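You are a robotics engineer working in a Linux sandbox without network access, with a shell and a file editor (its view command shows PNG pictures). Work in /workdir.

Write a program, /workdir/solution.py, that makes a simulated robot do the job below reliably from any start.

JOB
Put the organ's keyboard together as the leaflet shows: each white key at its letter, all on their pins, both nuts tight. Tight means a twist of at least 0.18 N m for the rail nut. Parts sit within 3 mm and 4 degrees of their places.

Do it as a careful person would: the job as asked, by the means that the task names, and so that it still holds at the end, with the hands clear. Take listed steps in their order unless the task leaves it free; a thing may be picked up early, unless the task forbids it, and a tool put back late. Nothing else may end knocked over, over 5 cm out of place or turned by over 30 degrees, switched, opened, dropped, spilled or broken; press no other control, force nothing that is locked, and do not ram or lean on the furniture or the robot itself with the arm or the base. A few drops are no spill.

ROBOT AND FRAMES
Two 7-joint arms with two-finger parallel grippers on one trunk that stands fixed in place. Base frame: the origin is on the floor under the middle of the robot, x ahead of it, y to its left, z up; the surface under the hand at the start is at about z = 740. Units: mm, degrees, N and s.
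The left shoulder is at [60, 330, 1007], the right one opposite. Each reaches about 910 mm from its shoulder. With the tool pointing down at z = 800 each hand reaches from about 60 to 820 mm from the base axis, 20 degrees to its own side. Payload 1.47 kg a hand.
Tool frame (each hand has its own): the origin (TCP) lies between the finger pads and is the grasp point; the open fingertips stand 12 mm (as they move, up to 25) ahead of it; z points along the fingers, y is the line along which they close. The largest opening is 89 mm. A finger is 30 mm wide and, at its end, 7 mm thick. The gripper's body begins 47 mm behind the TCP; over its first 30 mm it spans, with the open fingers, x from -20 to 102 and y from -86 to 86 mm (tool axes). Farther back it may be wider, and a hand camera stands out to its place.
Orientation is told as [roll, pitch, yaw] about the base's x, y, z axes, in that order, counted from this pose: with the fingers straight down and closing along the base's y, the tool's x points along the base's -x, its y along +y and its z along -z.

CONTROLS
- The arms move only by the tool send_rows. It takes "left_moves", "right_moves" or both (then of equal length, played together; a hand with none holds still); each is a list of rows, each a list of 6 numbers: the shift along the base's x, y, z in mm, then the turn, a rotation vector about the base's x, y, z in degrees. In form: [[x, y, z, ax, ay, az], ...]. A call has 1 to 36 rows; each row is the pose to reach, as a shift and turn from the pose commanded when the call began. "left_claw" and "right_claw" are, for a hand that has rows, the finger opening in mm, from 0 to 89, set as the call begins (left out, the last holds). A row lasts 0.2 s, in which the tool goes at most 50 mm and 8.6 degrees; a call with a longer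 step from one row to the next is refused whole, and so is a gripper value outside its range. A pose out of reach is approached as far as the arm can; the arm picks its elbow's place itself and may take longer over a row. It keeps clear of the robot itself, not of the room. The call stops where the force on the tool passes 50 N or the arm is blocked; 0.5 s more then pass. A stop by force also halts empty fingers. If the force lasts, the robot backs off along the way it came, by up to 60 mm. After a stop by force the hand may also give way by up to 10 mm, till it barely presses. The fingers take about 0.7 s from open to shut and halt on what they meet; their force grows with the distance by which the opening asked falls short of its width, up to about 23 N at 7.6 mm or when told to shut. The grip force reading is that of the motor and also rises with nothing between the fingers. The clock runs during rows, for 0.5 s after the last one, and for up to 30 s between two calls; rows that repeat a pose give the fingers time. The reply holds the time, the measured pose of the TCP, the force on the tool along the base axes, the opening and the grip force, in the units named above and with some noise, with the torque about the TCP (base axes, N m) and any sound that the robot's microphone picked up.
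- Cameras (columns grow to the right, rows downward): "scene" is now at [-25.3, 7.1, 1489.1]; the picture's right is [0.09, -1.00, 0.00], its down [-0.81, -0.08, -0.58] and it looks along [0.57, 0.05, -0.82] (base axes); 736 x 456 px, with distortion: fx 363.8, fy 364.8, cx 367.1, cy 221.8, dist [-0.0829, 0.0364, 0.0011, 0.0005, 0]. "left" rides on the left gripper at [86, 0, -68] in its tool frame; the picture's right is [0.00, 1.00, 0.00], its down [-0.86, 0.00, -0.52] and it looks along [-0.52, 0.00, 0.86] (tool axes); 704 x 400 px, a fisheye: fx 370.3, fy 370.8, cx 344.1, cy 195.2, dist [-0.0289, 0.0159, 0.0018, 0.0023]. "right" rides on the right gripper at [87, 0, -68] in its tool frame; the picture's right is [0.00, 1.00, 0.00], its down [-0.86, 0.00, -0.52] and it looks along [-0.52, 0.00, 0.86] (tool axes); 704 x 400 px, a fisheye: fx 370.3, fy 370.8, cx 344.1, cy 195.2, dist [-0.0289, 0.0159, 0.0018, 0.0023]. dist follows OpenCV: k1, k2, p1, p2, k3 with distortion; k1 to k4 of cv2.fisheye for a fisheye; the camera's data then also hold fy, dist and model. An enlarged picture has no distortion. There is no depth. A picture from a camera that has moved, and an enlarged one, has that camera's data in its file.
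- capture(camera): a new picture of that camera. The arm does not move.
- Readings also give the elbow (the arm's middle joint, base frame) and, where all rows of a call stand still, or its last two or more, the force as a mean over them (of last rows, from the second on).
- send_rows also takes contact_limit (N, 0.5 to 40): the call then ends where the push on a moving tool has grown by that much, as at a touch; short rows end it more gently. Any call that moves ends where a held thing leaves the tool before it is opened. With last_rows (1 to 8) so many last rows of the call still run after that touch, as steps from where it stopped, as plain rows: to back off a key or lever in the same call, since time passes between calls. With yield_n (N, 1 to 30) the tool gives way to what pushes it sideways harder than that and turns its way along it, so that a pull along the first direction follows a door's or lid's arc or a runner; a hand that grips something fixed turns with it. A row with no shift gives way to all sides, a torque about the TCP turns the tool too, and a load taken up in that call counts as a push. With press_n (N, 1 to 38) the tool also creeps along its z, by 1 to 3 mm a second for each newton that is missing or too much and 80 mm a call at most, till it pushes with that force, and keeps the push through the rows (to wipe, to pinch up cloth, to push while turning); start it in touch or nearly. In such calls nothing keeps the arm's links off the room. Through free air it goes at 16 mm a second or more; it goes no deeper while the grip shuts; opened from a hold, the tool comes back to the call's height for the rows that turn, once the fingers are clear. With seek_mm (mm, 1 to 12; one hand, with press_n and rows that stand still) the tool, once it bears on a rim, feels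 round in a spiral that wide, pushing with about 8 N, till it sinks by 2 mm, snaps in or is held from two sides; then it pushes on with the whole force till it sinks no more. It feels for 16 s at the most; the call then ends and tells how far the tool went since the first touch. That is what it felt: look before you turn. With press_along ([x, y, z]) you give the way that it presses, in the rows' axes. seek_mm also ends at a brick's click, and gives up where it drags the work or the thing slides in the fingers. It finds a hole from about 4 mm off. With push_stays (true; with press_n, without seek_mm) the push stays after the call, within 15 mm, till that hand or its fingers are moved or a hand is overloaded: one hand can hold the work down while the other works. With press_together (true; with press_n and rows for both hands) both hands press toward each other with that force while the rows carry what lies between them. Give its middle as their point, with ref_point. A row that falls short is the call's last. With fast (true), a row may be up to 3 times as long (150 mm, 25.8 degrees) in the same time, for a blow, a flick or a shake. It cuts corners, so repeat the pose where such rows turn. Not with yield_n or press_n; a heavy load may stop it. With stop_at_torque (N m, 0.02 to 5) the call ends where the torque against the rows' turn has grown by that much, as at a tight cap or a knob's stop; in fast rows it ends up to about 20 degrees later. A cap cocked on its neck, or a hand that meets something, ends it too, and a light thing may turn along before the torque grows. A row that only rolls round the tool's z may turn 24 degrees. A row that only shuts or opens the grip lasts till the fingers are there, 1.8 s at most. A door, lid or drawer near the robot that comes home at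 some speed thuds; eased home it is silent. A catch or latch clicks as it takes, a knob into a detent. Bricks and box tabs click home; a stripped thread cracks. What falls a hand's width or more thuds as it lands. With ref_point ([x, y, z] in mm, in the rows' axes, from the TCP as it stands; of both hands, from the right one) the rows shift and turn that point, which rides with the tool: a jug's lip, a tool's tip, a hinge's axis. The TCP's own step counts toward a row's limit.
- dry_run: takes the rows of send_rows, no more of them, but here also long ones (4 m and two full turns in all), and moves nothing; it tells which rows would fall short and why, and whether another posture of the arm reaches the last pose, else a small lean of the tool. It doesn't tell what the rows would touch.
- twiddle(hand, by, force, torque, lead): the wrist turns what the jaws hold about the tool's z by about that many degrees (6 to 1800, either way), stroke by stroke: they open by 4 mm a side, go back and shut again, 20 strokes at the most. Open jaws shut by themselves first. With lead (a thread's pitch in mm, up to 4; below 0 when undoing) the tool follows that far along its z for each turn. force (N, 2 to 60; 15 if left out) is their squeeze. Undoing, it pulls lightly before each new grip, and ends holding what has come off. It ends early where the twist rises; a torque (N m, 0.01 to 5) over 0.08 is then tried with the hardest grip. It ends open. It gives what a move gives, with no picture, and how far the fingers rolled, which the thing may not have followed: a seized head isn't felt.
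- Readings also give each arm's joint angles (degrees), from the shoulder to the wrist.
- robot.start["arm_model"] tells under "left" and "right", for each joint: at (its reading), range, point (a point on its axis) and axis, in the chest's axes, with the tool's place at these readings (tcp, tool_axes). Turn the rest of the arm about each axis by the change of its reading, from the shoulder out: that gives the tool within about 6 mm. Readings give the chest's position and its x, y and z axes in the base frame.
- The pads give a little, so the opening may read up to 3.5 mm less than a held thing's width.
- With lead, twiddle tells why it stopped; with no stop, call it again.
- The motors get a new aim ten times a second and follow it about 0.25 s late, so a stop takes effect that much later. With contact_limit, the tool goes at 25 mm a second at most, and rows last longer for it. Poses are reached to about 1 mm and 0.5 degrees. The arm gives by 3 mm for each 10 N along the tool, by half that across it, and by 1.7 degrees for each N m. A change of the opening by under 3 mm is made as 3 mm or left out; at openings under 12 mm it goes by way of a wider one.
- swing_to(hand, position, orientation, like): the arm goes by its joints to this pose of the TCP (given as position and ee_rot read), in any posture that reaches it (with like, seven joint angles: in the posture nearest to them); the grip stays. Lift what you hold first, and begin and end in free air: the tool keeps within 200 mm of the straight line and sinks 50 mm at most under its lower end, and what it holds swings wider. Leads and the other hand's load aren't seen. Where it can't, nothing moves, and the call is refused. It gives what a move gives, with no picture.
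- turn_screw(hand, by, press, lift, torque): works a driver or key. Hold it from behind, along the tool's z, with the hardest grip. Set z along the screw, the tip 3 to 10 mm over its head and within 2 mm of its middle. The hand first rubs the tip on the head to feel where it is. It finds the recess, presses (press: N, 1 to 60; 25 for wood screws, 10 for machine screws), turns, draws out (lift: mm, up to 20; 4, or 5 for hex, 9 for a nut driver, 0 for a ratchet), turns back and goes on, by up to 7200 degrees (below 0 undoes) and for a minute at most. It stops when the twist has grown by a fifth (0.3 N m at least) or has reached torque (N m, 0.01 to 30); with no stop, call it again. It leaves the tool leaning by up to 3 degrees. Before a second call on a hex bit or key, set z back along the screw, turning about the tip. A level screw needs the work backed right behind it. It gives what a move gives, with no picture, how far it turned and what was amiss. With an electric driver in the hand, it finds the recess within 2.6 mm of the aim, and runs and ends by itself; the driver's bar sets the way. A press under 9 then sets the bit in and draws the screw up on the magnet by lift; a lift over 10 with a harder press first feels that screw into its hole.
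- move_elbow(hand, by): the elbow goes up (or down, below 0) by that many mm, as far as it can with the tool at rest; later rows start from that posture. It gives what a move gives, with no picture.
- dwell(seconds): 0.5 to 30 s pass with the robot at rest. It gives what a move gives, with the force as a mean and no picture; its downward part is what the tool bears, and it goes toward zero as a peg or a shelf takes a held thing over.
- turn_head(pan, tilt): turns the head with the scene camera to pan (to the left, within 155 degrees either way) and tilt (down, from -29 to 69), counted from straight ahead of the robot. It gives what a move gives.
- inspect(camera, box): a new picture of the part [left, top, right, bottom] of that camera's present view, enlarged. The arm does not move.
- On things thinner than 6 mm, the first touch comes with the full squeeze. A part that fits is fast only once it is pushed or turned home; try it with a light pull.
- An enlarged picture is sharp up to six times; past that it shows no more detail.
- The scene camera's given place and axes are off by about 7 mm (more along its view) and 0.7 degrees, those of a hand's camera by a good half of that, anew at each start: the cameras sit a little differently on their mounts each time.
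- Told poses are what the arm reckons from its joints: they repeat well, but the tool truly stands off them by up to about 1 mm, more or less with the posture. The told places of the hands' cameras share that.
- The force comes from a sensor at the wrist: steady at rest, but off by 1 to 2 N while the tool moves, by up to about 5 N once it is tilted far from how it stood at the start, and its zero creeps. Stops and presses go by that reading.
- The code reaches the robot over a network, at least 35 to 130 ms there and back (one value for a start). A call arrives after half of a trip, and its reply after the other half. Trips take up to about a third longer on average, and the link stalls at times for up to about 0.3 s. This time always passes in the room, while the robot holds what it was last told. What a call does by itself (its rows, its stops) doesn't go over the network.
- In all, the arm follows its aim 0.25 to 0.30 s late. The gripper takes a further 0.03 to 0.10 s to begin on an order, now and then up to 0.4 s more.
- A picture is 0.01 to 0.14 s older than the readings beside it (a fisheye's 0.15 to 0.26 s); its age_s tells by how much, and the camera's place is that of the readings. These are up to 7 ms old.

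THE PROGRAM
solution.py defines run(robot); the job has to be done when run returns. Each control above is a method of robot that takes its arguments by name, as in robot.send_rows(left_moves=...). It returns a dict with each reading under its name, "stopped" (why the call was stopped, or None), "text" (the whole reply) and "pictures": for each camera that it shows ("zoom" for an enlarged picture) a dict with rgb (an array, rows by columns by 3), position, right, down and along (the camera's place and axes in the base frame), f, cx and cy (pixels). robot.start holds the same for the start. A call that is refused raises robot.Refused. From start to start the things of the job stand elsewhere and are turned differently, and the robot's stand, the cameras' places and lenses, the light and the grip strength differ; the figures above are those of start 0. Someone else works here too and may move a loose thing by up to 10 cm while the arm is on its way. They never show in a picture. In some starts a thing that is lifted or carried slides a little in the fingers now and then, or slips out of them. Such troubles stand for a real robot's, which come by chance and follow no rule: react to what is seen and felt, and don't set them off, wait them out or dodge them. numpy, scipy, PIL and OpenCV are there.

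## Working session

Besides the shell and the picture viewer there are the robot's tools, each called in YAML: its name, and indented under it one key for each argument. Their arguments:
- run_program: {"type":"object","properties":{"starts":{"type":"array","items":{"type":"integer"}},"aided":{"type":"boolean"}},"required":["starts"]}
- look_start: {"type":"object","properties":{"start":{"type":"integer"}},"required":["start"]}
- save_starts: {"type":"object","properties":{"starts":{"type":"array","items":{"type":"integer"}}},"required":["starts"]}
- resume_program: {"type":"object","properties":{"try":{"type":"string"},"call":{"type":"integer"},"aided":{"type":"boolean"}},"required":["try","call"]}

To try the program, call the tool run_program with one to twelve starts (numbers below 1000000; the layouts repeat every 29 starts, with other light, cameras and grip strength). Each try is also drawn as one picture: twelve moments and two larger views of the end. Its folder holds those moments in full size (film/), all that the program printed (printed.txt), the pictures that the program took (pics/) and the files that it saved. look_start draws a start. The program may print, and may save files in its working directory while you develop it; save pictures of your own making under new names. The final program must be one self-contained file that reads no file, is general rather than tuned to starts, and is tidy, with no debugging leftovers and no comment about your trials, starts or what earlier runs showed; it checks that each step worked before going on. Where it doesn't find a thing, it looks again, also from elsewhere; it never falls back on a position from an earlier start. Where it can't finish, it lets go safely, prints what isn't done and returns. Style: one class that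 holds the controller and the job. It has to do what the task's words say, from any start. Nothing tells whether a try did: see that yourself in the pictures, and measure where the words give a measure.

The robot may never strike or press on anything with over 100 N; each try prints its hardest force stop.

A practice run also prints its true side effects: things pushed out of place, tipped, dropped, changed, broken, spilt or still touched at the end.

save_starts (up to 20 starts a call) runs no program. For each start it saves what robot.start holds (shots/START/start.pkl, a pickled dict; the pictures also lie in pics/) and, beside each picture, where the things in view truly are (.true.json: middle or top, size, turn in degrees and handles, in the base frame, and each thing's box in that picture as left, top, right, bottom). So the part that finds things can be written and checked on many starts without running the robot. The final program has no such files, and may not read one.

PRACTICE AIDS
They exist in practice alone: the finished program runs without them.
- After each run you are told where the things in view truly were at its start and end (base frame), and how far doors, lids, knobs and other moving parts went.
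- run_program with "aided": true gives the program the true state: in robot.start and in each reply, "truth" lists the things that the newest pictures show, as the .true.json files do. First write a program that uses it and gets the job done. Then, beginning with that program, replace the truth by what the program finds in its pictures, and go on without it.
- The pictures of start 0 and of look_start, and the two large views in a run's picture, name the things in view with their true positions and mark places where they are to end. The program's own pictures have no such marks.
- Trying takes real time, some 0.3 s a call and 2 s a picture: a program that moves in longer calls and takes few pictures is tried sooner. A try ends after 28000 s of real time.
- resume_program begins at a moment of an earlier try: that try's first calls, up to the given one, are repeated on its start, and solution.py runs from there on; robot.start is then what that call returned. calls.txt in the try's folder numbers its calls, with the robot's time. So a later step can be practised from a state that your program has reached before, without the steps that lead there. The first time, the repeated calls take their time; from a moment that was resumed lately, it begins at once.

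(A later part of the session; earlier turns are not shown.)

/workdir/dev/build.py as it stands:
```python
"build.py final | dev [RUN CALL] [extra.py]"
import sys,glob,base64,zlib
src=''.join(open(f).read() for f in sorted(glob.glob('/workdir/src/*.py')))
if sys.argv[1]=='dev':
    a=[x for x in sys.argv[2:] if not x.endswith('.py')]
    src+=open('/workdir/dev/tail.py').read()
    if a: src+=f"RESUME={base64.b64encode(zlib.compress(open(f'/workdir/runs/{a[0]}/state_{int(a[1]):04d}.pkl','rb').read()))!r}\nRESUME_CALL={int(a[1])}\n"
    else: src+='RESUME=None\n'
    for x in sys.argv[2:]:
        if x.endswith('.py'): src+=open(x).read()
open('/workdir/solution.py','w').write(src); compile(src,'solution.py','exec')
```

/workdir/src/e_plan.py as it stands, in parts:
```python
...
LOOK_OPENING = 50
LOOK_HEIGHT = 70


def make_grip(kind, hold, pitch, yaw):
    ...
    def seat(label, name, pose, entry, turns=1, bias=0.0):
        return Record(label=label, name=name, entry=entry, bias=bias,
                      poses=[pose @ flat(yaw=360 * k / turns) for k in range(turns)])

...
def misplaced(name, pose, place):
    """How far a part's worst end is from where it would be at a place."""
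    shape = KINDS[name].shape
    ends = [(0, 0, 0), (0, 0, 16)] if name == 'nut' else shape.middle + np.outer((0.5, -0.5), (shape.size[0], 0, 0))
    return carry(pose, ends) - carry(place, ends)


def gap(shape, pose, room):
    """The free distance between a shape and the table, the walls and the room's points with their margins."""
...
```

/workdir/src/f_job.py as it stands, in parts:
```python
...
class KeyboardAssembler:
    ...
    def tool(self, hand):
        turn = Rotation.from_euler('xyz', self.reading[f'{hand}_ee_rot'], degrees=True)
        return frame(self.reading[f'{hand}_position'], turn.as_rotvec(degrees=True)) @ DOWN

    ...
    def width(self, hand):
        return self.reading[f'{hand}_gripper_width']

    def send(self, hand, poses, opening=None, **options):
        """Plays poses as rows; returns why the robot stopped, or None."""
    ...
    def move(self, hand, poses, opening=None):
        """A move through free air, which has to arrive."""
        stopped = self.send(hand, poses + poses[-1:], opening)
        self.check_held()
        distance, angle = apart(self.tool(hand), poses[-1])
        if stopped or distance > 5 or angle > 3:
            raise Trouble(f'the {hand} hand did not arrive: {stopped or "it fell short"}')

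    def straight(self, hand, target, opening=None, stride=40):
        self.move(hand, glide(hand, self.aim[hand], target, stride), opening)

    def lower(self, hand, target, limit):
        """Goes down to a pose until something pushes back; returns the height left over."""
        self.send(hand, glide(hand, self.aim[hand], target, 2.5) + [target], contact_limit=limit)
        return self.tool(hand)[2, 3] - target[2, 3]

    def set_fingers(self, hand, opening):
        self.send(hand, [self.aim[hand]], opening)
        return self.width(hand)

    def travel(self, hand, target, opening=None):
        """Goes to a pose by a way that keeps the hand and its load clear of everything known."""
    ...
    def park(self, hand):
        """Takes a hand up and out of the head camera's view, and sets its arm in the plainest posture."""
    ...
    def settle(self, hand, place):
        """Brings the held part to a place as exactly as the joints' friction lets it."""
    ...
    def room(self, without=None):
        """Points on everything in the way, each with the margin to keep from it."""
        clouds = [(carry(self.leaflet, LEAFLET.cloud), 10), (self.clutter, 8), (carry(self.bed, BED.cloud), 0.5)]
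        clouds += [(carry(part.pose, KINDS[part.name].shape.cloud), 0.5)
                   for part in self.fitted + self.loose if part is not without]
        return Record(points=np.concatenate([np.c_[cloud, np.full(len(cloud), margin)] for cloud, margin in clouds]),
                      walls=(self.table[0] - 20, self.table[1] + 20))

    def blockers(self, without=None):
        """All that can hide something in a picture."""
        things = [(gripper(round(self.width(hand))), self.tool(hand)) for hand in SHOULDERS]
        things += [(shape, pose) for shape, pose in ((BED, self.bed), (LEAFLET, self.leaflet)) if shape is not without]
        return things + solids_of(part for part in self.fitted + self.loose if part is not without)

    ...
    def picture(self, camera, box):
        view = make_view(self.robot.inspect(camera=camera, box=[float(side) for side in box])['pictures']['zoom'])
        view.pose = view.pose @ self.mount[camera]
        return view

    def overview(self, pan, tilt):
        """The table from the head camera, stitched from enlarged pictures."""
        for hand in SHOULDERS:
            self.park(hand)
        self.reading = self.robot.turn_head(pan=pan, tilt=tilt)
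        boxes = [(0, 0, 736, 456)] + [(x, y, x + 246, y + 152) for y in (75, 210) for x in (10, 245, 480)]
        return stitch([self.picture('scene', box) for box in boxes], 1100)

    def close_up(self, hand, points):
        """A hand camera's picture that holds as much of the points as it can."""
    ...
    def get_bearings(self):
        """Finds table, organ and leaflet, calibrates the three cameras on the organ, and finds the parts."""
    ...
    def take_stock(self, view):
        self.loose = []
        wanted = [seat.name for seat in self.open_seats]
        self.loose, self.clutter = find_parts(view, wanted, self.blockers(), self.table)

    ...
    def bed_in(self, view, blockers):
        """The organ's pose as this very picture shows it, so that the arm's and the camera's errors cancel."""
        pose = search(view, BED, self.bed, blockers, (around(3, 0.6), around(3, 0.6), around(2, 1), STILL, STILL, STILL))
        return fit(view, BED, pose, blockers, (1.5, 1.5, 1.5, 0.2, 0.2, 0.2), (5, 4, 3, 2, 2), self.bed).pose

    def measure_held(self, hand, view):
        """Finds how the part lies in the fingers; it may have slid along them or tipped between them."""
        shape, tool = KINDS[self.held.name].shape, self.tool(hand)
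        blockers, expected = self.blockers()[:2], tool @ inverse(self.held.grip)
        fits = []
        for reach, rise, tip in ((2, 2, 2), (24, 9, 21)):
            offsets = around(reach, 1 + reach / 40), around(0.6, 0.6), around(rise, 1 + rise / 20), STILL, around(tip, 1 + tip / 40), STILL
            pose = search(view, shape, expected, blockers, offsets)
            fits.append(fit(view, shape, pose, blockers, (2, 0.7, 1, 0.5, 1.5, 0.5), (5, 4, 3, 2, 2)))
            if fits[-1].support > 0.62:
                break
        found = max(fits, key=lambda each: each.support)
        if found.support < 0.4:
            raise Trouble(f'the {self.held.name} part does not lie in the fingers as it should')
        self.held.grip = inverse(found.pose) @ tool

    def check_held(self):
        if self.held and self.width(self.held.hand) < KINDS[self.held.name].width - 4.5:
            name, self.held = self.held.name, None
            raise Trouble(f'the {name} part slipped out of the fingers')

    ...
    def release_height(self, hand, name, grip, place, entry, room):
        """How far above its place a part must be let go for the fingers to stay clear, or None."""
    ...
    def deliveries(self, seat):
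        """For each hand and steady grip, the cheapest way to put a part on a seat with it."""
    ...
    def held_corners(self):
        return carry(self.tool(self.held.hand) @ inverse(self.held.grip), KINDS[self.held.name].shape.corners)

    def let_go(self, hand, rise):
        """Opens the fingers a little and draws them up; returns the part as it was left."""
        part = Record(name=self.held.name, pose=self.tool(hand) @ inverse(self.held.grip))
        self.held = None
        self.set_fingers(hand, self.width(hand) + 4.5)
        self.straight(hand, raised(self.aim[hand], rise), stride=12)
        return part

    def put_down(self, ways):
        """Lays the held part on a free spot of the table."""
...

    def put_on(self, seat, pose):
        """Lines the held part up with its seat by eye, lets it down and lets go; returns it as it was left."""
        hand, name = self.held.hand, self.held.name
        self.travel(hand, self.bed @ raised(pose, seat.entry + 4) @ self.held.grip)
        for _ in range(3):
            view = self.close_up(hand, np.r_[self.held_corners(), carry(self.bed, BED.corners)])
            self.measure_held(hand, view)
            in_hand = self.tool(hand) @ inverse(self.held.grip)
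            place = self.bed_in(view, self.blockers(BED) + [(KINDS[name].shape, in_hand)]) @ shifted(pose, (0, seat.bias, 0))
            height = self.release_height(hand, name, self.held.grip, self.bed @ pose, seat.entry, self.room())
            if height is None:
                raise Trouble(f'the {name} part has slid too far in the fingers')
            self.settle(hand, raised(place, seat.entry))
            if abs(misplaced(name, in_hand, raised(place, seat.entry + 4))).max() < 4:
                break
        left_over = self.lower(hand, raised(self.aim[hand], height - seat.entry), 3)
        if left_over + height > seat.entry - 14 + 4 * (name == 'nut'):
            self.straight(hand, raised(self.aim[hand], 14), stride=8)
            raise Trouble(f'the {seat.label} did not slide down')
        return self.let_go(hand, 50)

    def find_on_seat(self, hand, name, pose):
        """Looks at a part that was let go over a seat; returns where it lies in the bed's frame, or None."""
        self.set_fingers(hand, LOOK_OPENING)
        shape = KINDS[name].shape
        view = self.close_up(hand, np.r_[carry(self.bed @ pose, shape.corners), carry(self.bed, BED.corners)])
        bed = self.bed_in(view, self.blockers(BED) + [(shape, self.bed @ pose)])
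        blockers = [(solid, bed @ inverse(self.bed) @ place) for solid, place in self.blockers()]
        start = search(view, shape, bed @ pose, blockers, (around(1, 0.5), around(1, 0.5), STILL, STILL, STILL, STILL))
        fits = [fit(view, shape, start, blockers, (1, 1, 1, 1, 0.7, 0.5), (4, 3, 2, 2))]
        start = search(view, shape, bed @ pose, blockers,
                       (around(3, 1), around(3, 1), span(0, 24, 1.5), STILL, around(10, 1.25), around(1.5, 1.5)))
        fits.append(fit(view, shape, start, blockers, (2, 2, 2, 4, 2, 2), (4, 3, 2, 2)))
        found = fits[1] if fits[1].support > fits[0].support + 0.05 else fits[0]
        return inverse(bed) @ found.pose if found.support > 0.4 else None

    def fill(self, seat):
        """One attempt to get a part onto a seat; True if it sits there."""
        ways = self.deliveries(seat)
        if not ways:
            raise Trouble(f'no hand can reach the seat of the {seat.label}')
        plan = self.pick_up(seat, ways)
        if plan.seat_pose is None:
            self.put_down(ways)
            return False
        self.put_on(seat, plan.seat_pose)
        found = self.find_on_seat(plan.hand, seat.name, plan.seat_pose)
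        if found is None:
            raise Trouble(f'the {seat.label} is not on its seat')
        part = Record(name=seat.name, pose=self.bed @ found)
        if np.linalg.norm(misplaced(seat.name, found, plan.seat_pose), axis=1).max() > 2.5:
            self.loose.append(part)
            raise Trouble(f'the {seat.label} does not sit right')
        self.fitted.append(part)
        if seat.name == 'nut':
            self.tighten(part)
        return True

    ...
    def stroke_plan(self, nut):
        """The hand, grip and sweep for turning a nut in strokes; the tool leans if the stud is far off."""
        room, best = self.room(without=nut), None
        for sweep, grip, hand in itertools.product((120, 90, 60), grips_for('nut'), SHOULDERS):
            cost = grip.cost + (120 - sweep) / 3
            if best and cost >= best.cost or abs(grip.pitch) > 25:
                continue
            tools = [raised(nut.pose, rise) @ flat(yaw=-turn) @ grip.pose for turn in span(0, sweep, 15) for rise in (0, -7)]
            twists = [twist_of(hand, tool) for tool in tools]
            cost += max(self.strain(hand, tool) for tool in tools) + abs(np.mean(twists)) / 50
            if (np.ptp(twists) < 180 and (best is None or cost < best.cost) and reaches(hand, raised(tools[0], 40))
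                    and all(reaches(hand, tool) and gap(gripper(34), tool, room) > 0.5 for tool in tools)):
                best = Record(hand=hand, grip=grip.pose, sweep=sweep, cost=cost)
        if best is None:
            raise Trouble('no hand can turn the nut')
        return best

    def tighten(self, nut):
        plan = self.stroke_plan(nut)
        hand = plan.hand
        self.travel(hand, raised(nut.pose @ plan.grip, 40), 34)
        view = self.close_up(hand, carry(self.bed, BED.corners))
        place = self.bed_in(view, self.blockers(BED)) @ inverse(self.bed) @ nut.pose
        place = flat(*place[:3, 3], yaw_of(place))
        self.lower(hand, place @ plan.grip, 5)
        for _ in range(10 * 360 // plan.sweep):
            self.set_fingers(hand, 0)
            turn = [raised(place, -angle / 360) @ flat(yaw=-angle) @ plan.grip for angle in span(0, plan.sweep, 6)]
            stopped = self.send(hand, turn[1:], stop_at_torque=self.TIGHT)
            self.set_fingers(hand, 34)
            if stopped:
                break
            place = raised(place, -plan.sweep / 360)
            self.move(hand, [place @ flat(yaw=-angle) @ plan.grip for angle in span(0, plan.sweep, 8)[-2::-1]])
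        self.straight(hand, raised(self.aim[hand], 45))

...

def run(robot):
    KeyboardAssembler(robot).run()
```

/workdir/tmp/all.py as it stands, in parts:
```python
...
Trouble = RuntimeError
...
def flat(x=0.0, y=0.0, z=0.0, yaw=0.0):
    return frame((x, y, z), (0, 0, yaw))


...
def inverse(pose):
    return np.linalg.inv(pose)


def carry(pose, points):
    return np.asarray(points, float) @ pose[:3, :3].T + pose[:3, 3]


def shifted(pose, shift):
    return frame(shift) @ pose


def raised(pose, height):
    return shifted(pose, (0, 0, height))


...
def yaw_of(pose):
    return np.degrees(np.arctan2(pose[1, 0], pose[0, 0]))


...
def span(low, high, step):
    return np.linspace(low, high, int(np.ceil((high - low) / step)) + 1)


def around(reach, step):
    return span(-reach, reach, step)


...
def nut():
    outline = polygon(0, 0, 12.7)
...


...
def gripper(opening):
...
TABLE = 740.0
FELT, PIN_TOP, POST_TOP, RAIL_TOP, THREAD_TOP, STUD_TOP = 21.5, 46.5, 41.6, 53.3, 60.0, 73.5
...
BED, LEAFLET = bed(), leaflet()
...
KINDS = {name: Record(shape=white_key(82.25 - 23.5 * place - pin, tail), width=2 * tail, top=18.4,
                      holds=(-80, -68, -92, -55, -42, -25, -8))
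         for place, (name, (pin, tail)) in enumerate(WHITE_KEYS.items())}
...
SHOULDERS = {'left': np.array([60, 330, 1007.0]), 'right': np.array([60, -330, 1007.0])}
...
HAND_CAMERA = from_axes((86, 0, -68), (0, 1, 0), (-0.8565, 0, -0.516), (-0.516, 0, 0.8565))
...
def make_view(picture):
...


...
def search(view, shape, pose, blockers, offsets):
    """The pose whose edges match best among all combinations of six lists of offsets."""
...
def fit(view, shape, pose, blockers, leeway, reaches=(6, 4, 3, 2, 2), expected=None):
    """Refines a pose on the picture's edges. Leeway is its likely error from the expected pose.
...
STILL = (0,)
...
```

```bash
cd /workdir && python3 - <<'E'
import re
p='src/f_job.py'; s=open(p).read()
s=s.replace('''        view = make_view(self.robot.inspect(camera=camera, box=[float(side) for side in box])['pictures']['zoom'])
        view.pose = view.pose @ self.mount[camera]
        return view
''','''        self.reading = self.robot.inspect(camera=camera, box=[float(side) for side in box])
        view = make_view(self.reading['pictures']['zoom'])
        view.pose = (view.pose if camera == 'scene' else self.tool(camera) @ HAND_CAMERA) @ self.mount[camera]
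        return view
''')
a=s.index('        fits = []\n        for reach, rise, tip'); b=s.index('    def check_held')
s=s[:a]+'''        fits = []
        for reach, rise, tip in ((2, 2, 2), (8, 5, 8), (24, 9, 21)):
            offsets = (around(reach, 1 + reach / 40), around(0.6, 0.6), around(rise, 1 + rise / 20),
                       STILL, around(tip, 1 + tip / 40), STILL)
            pose = search(view, shape, expected, blockers, offsets)
            fits.append(fit(view, shape, pose, blockers, (2, 0.7, 1, 0.5, 1.5, 0.5), (5, 4, 3, 2, 2)))
            fits[-1].support -= reach / 300
            if fits[-1].support > 0.65:
                break
        found = max(fits, key=lambda each: each.support)
        if found.support < 0.45:
            raise Trouble(f'the {self.held.name} part does not lie in the fingers as it should')
        self.held.grip = inverse(found.pose) @ tool

'''+s[b:]
a=s.index('    def put_on'); b=s.index('    def find_on_seat')
s=s[:a]+'''    def put_on(self, seat, pose):
        """Lines the held part up with its seat by eye, lets it down and lets go."""
        hand, name = self.held.hand, self.held.name
        hover = self.bed @ raised(pose, seat.entry + 14)
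        for _ in range(3):
            self.travel(hand, hover @ self.held.grip)
            view = self.close_up(hand, np.r_[self.held_corners(), carry(self.bed, BED.corners)])
            self.measure_held(hand, view)
            in_hand = self.tool(hand) @ inverse(self.held.grip)
            height = self.release_height(hand, name, self.held.grip, self.bed @ pose, seat.entry, self.room())
            if height is None:
                raise Trouble(f'the {name} part has slid too far in the fingers')
            if abs(misplaced(name, in_hand, hover)).max() < 4:
                break
        else:
            raise Trouble(f'the {name} part keeps sliding in the fingers')
        bed = self.bed_in(view, self.blockers(BED) + [(KINDS[name].shape, in_hand)])
        self.settle(hand, bed @ shifted(pose, (0, seat.bias, seat.entry)))
        left_over = self.lower(hand, raised(self.aim[hand], height - seat.entry), 3)
        if left_over + height > seat.entry - 14 + 4 * (name == 'nut'):
            self.straight(hand, raised(self.aim[hand], 14), stride=8)
            raise Trouble(f'the {seat.label} did not slide down')
        self.let_go(hand, 50)

'''+s[b:]
a=s.index('    def tighten'); b=s.index('def run(robot)')
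s=s[:a]+'''    def load_on(self, hand, point):
        """The force on the tool, and the torque about the upright through a point."""
        force = np.array(self.reading[f'{hand}_force'])
        lever = (self.tool(hand)[:3, 3] - point) / 1000
        return np.r_[force, self.reading[f'{hand}_moment'][2] + np.cross(lever, force)[2]]

    def tighten(self, nut):
        """Runs a nut down in strokes until it resists with the twist wanted."""
        plan = self.stroke_plan(nut)
        hand = plan.hand
        self.travel(hand, raised(nut.pose @ plan.grip, 40), NUT_OPENING)
        view = self.close_up(hand, carry(self.bed, BED.corners))
        place = self.bed_in(view, self.blockers(BED)) @ inverse(self.bed) @ nut.pose
        lowest = place[2, 3] - (nut.pose[2, 3] - TABLE - RAIL_TOP)
        if self.lower(hand, place @ plan.grip, 5) > 2.5:
            raise Trouble('a finger landed on something by the nut')
        for _ in range(10 * 360 // plan.sweep):
            idle = self.load_on(hand, place[:3, 3])
            if abs(self.set_fingers(hand, 0) - KINDS['nut'].width) > 3.5:
                raise Trouble('the fingers did not close on the nut')
            shut = self.load_on(hand, place[:3, 3]) - idle
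            sink = min(plan.sweep / 360, max(0, place[2, 3] - lowest))
            turn = [raised(place, -sink * u) @ flat(yaw=-plan.sweep * u) @ plan.grip for u in span(0, 1, 6 / plan.sweep)]
            stopped = self.send(hand, turn[1:], stop_at_torque=self.TIGHT)
            load = self.load_on(hand, place[:3, 3]) - idle
            print('stroke', place[2, 3] - TABLE, self.width(hand), shut, load, stopped, yaw_of(self.tool(hand) @ inverse(place @ plan.grip)))
            self.set_fingers(hand, NUT_OPENING)
            if load[3] > self.TIGHT * 0.8:
                break
            place = raised(place, -sink)
            turned = np.clip(-yaw_of(self.tool(hand) @ inverse(place @ plan.grip)), 1, plan.sweep)
            self.move(hand, [place @ flat(yaw=-angle) @ plan.grip for angle in span(0, turned, 8)[-2::-1]])
        else:
            raise Trouble('the nut does not get tight')
        self.straight(hand, raised(self.aim[hand], 45))
        nut.pose = place

    # ---- the job

    def recover(self):
        """After a mishap: backs off, lays down what is held, and takes stock afresh."""
        if self.held:
            hand = self.held.hand
            self.straight(hand, raised(self.aim[hand], max(0, TABLE + 105 - self.aim[hand][2, 3])), stride=12)
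            self.put_down(self.deliveries(self.open_seats[0]))
        self.take_stock(self.overview(0, 53))

    def complete(self, seat):
        mishap = False
        for _ in range(6):
            try:
                if mishap:
                    self.recover()
                mishap = False
                if self.fill(seat):
                    return
            except (Trouble, self.robot.Refused) as trouble:
                print(f'{seat.label}: {trouble}')
                mishap = True
        raise Trouble(f'the {seat.label} could not be fitted')

    def run(self):
        try:
            self.get_bearings()
            while self.open_seats:
                self.complete(self.open_seats[0])
                self.open_seats.pop(0)
        except (Trouble, self.robot.Refused) as trouble:
            print(f'Giving up: {trouble}. Not done: {", ".join(seat.label for seat in self.open_seats)}.')
        for hand in SHOULDERS:
            self.park(hand)


'''+s[b:]
s=s.replace('''        part = Record(name=seat.name, pose=self.bed @ found)
        if np.linalg.norm(misplaced(seat.name, found, plan.seat_pose), axis=1).max() > 2.5:
            self.loose.append(part)
            raise Trouble(f'the {seat.label} does not sit right')
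        self.fitted.append(part)
''','''        if np.linalg.norm(misplaced(seat.name, found, plan.seat_pose), axis=1).max() > 2.5:
            self.loose.append(Record(name=seat.name, pose=self.bed @ found))
            raise Trouble(f'the {seat.label} does not sit right')
        part = Record(name=seat.name, pose=self.bed @ plan.seat_pose)
        self.fitted.append(part)
''')
s=s.replace("gap(gripper(34), tool, room)","gap(gripper(NUT_OPENING), tool, room)")
open(p,'w').write(s)
p='src/e_plan.py'; s=open(p).read()
s=s.replace("LOOK_HEIGHT = 70\n","LOOK_HEIGHT = 70\nNUT_OPENING = 34\n")
open(p,'w').write(s)
E
python3 dev/build.py dev
```

```text
(no output)
```

run_program:
  starts: [0]

```text
start 0: the program ran to its end; ended at 15 s after 11 calls; force stops 0; side effects: none; picture: runs/017_start0/film.png
truly, at the start (base frame, mm): white organ key middle [570.0, -332.0, 749.0], turned -99.0 degrees; black organ key middle [610.0, 332.0, 754.0], turned -88.0 degrees; white organ key middle [526.0, 284.0, 749.0], turned -81.0 degrees; black organ key middle [632.0, 181.0, 754.0], turned -91.0 degrees; white organ key middle [549.0, 133.0, 749.0], turned 99.0 degrees; white organ key middle [605.0, -539.0, 749.0], turned 150.0 degrees; black organ key middle [627.0, -282.0, 754.0], turned -87.0 degrees; white organ key middle [668.0, 375.0, 749.0], turned -96.0 degrees; black organ key middle [615.0, -385.0, 754.0], turned -88.0 degrees; white organ key middle [582.0, -425.0, 749.0], turned -87.0 degrees; black organ key middle [813.0, -255.0, 754.0], turned 127.0 degrees; white organ key middle [593.0, 224.0, 749.0], turned 94.0 degrees; wide organ key middle [593.0, -229.0, 749.0], turned 98.0 degrees; front strip middle [380.0, -37.0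, 751.0], turned -117.0 degrees; hold-down rail middle [505.0, 438.0, 746.0], turned 4.0 degrees; rail nut middle [829.0, -398.0, 748.0], turned -107.0 degrees
truly, at the end (base frame, mm): white organ key middle [570.0, -332.0, 749.0], turned -99.0 degrees; black organ key middle [610.0, 332.0, 754.0], turned -88.0 degrees; white organ key middle [526.0, 284.0, 749.0], turned -81.0 degrees; black organ key middle [632.0, 181.0, 754.0], turned -91.0 degrees; white organ key middle [549.0, 133.0, 749.0], turned 99.0 degrees; white organ key middle [605.0, -539.0, 749.0], turned 150.0 degrees; black organ key middle [627.0, -282.0, 754.0], turned -87.0 degrees; white organ key middle [668.0, 375.0, 749.0], turned -96.0 degrees; black organ key middle [615.0, -385.0, 754.0], turned -88.0 degrees; white organ key middle [582.0, -425.0, 749.0], turned -87.0 degrees; black organ key middle [813.0, -255.0, 754.0], turned 127.0 degrees; white organ key middle [593.0, 224.0, 749.0], turned 94.0 degrees; wide organ key middle [593.0, -229.0, 749.0], turned 98.0 degrees; front strip middle [380.0, -37.0, 751.0], turned -117.0 degrees; hold-down rail middle [505.0, 438.0, 746.0], turned 4.0 degrees; rail nut middle [829.0, -398.0, 748.0], turned -107.0 degrees
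Traceback (most recent call last):
  File "solution.py", line 713, in joints
    return self.reading[f'{hand}_joint angles']
           ~~~~~~~~~~~~^^^^^^^^^^^^^^^^^^^^^^^^
KeyError: 'left_joint angles'
```

```bash
cd /workdir && cat > solution.py <<'E'
import numpy as np
def run(robot):
    r=robot.send_rows(left_moves=[[-10*k,5*k,-10*k,0,0,3*k] for k in (1,2,3,4,4)])
    print(list(r)); print(r['left_position'],r['left_ee_rot'])
    for i in range(3):
        q=robot.inspect(camera='left',box=[100,190,600,210]); print(list(q),q['text'],{k:v for k,v in q['pictures']['zoom'].items() if k!='rgb'})
        r=robot.dwell(seconds=.5); print(r['left_position'],r['left_ee_rot'])
    print(r['text'])
    raise SystemExit
E
```

```text
(no output)
```

run_program:
  starts: [0]

```text
start 0: the program ran to its end; ended at 5 s after 7 calls; force stops 0; side effects: none; picture: runs/018_start0/film.png
truly, at the start (base frame, mm): white organ key middle [570.0, -332.0, 749.0], turned -99.0 degrees; black organ key middle [610.0, 332.0, 754.0], turned -88.0 degrees; white organ key middle [526.0, 284.0, 749.0], turned -81.0 degrees; black organ key middle [632.0, 181.0, 754.0], turned -91.0 degrees; white organ key middle [549.0, 133.0, 749.0], turned 99.0 degrees; white organ key middle [605.0, -539.0, 749.0], turned 150.0 degrees; black organ key middle [627.0, -282.0, 754.0], turned -87.0 degrees; white organ key middle [668.0, 375.0, 749.0], turned -96.0 degrees; black organ key middle [615.0, -385.0, 754.0], turned -88.0 degrees; white organ key middle [582.0, -425.0, 749.0], turned -87.0 degrees; black organ key middle [813.0, -255.0, 754.0], turned 127.0 degrees; white organ key middle [593.0, 224.0, 749.0], turned 94.0 degrees; wide organ key middle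 [593.0, -229.0, 749.0], turned 98.0 degrees; front strip middle [380.0, -37.0, 751.0], turned -117.0 degrees; hold-down rail middle [505.0, 438.0, 746.0], turned 4.0 degrees; rail nut middle [829.0, -398.0, 748.0], turned -107.0 degrees
truly, at the end (base frame, mm): white organ key middle [570.0, -332.0, 749.0], turned -99.0 degrees; black organ key middle [610.0, 332.0, 754.0], turned -88.0 degrees; white organ key middle [526.0, 284.0, 749.0], turned -81.0 degrees; black organ key middle [632.0, 181.0, 754.0], turned -91.0 degrees; white organ key middle [549.0, 133.0, 749.0], turned 99.0 degrees; white organ key middle [605.0, -539.0, 749.0], turned 150.0 degrees; black organ key middle [627.0, -282.0, 754.0], turned -87.0 degrees; white organ key middle [668.0, 375.0, 749.0], turned -96.0 degrees; black organ key middle [615.0, -385.0, 754.0], turned -88.0 degrees; white organ key middle [582.0, -425.0, 749.0], turned -87.0 degrees; black organ key middle [813.0, -255.0, 754.0], turned 127.0 degrees; white organ key middle [593.0, 224.0, 749.0], turned 94.0 degrees; wide organ key middle [593.0, -229.0, 749.0], turned 98.0 degrees; front strip middle [380.0, -37.0, 751.0], turned -117.0 degrees; hold-down rail middle [505.0, 438.0, 746.0], turned 4.0 degrees; rail nut middle [829.0, -398.0, 748.0], turned -107.0 degrees
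['stopped', 'text', 't', 'left_position', 'left_ee_rot', 'left_force', 'left_moment', 'left_gripper_width', 'left_grip_force', 'left_joint angles', 'left_elbow', 'right_position', 'right_ee_rot', 'right_force', 'right_moment', 'right_gripper_width', 'right_grip_force', 'right_joint angles', 'right_elbow', "left joints allow a turn about the tool's z of", 'chest position', 'chest axes', 'head pan, tilt', 'pictures']
[445.4, 84.4, 998.9] [0.1, 0.1, 12.0]
['stopped', 'text', '1.17 times; it has an f, cx and cy of its own', 'pictures'] 1.17 times; it has an f, cx and cy of its own {'position': array([ 361.7,   66.9, 1067.4]), 'right': array([-2.077e-01,  9.782e-01,  7.000e-04]), 'down': array([0.8388, 0.1778, 0.5146]), 'along': array([ 0.5032,  0.1074, -0.8574]), 'f': 433.3, 'cx': 340.1, 'cy': 345.0, 'age_s': 0.19}
[445.5, 84.3, 998.8] [0.1, 0.1, 11.9]
['stopped', 'text', '1.17 times; it has an f, cx and cy of its own', 'pictures'] 1.17 times; it has an f, cx and cy of its own {'position': array([ 361.8,   66.8, 1067.4]), 'right': array([-2.071e-01,  9.783e-01,  9.000e-04]), 'down': array([0.8391, 0.1772, 0.5143]), 'along': array([ 0.503 ,  0.1073, -0.8576]), 'f': 433.3, 'cx': 340.1, 'cy': 345.0, 'age_s': 0.174}
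[445.5, 84.3, 998.8] [0.1, 0.1, 11.9]
['stopped', 'text', '1.17 times; it has an f, cx and cy of its own', 'pictures'] 1.17 times; it has an f, cx and cy of its own {'position': array([ 361.8,   66.8, 1067.4]), 'right': array([-2.071e-01,  9.783e-01,  9.000e-04]), 'down': array([0.8391, 0.1772, 0.5143]), 'along': array([ 0.503 ,  0.1073, -0.8575]), 'f': 433.3, 'cx': 340.1, 'cy': 345.0, 'age_s': 0.178}
[445.5, 84.3, 998.8] [0.1, 0.1, 11.9]
t: 5.0
left_position: [445.5, 84.3, 998.8]
left_ee_rot: [0.1, 0.1, 11.9]
left_force: [0.6, -0.1, 0.1]
left_mean force: [0.55, -0.17, 0.13]
left_moment: [0.02, 0.1, -0.01]
left_gripper_width: 88.8
left_grip_force: 0.1
left_joint angles: [12.0, -3.6, 20.0, 115.4, 1.3, 68.1, -136.6]
left_elbow: [86.1, 306.0, 1303.1]
right_position: [464.5, -474.8, 1034.0]
right_ee_rot: [0.0, -0.1, 0.0]
right_force: [-0.1, 0.0, 0.1]
right_mean force: [-0.08, 0.06, 0.09]
right_moment: [0.0, -0.01, 0.0]
right_gripper_width: 88.8
right_grip_force: 0.1
right_joint angles: [-65.9, -13.2, 41.8, 116.1, 9.2, 74.0, 152.6]
right_elbow: [79.9, -288.9, 1300.9]
chest position: [0.0, -0.0, 1007.1]
chest axes: [[1.0, 0.0, 0.0], [0.0, 1.0, 0.0], [0.0, 0.0, 1.0]]
head pan, tilt: [5.3, 54.8]
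```

```bash
cd /workdir && python3 - <<'E'
p='src/f_job.py'; s=open(p).read()
s=s.replace('''        self.reading = self.robot.inspect(camera=camera, box=[float(side) for side in box])
        view = make_view(self.reading['pictures']['zoom'])
''','''        view = make_view(self.robot.inspect(camera=camera, box=[float(side) for side in box])['pictures']['zoom'])
''')
open(p,'w').write(s)
E
python3 dev/build.py dev
```

```text
(no output)
```

run_program:
  starts: [0,3]

```text
start 0: the program ran to its end; ended at 590 s after 232 calls; force stops 0; side effects: none; picture: runs/019_start0/film.png
truly, at the start (base frame, mm): white organ key middle [570.0, -332.0, 749.0], turned -99.0 degrees; black organ key middle [610.0, 332.0, 754.0], turned -88.0 degrees; white organ key middle [526.0, 284.0, 749.0], turned -81.0 degrees; black organ key middle [632.0, 181.0, 754.0], turned -91.0 degrees; white organ key middle [549.0, 133.0, 749.0], turned 99.0 degrees; white organ key middle [605.0, -539.0, 749.0], turned 150.0 degrees; black organ key middle [627.0, -282.0, 754.0], turned -87.0 degrees; white organ key middle [668.0, 375.0, 749.0], turned -96.0 degrees; black organ key middle [615.0, -385.0, 754.0], turned -88.0 degrees; white organ key middle [582.0, -425.0, 749.0], turned -87.0 degrees; black organ key middle [813.0, -255.0, 754.0], turned 127.0 degrees; white organ key middle [593.0, 224.0, 749.0], turned 94.0 degrees; wide organ key middle [593.0, -229.0, 749.0], turned 98.0 degrees; front strip middle [380.0, -37.0, 751.0], turned -117.0 degrees; hold-down rail middle [505.0, 438.0, 746.0], turned 4.0 degrees; rail nut middle [829.0, -398.0, 748.0], turned -107.0 degrees
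truly, at the end (base frame, mm): white organ key middle [666.0, 32.0, 771.0], turned -90.0 degrees; black organ key middle [610.0, 332.0, 754.0], turned -88.0 degrees; white organ key middle [469.0, 297.0, 750.0], turned 26.0 degrees; black organ key middle [632.0, 181.0, 754.0], turned -91.0 degrees; white organ key middle [549.0, 133.0, 749.0], turned 99.0 degrees; white organ key middle [605.0, -539.0, 749.0], turned 150.0 degrees; black organ key middle [627.0, -282.0, 754.0], turned -87.0 degrees; white organ key middle [668.0, 375.0, 749.0], turned -96.0 degrees; black organ key middle [615.0, -385.0, 754.0], turned -88.0 degrees; white organ key middle [582.0, -425.0, 749.0], turned -87.0 degrees; black organ key middle [813.0, -255.0, 754.0], turned 127.0 degrees; white organ key middle [593.0, 224.0, 749.0], turned 94.0 degrees; wide organ key middle [593.0, -229.0, 749.0], turned 98.0 degrees; front strip middle [380.0, -37.0, 751.0], turned -117.0 degrees; hold-down rail middle [505.0, 438.0, 746.0], turned 4.0 degrees; rail nut middle [829.0, -398.0, 748.0], turned -107.0 degrees

start 3: the program ran to its end; ended at 1068 s after 547 calls; force stops 0; side effects: none; picture: runs/019_start3/film.png
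truly, at the start (base frame, mm): white organ key middle [592.0, -230.0, 749.0], turned -91.0 degrees; black organ key middle [662.0, 443.0, 754.0], turned -107.0 degrees; white organ key middle [531.0, 388.0, 749.0], turned -92.0 degrees; black organ key middle [707.0, 236.0, 754.0], turned -81.0 degrees; white organ key middle [483.0, 191.0, 749.0], turned -69.0 degrees; white organ key middle [534.0, -417.0, 749.0], turned -1.0 degrees; black organ key middle [656.0, -183.0, 754.0], turned -84.0 degrees; white organ key middle [553.0, 556.0, 749.0], turned 58.0 degrees; black organ key middle [506.0, -290.0, 754.0], turned 78.0 degrees; white organ key middle [696.0, -333.0, 749.0], turned -84.0 degrees; black organ key middle [771.0, -162.0, 754.0], turned 161.0 degrees; white organ key middle [551.0, 329.0, 749.0], turned -92.0 degrees; wide organ key middle [615.0, -136.0, 749.0], turned -90.0 degrees; front strip middle [412.0, 80.0, 751.0], turned -177.0 degrees; hold-down rail middle [801.0, 243.0, 746.0], turned -94.0 degrees; rail nut middle [871.0, -231.0, 748.0], turned 102.0 degrees
truly, at the end (base frame, mm): white organ key middle [665.0, 132.0, 771.0], turned -90.0 degrees; black organ key middle [690.0, 122.0, 776.0], turned -90.0 degrees; white organ key middle [666.0, 108.0, 771.0], turned -90.0 degrees; black organ key middle [690.0, 94.0, 776.0], turned -90.0 degrees; white organ key middle [665.0, 85.0, 771.0], turned -90.0 degrees; white organ key middle [666.0, 61.0, 771.0], turned -90.0 degrees; black organ key middle [690.0, 53.0, 776.0], turned -90.0 degrees; white organ key middle [665.0, 38.0, 771.0], turned -90.0 degrees; black organ key middle [690.0, 26.0, 776.0], turned -90.0 degrees; white organ key middle [665.0, 15.0, 771.0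], turned -90.0 degrees; black organ key middle [690.0, -1.0, 776.0], turned -90.0 degrees; white organ key middle [666.0, -9.0, 771.0], turned -90.0 degrees; wide organ key middle [665.0, -32.0, 771.0], turned -90.0 degrees; front strip middle [571.0, 50.0, 763.0], turned -90.0 degrees; hold-down rail middle [724.0, 49.0, 788.0], turned -90.0 degrees; rail nut middle [871.0, -231.0, 748.0], turned 102.0 degrees
```

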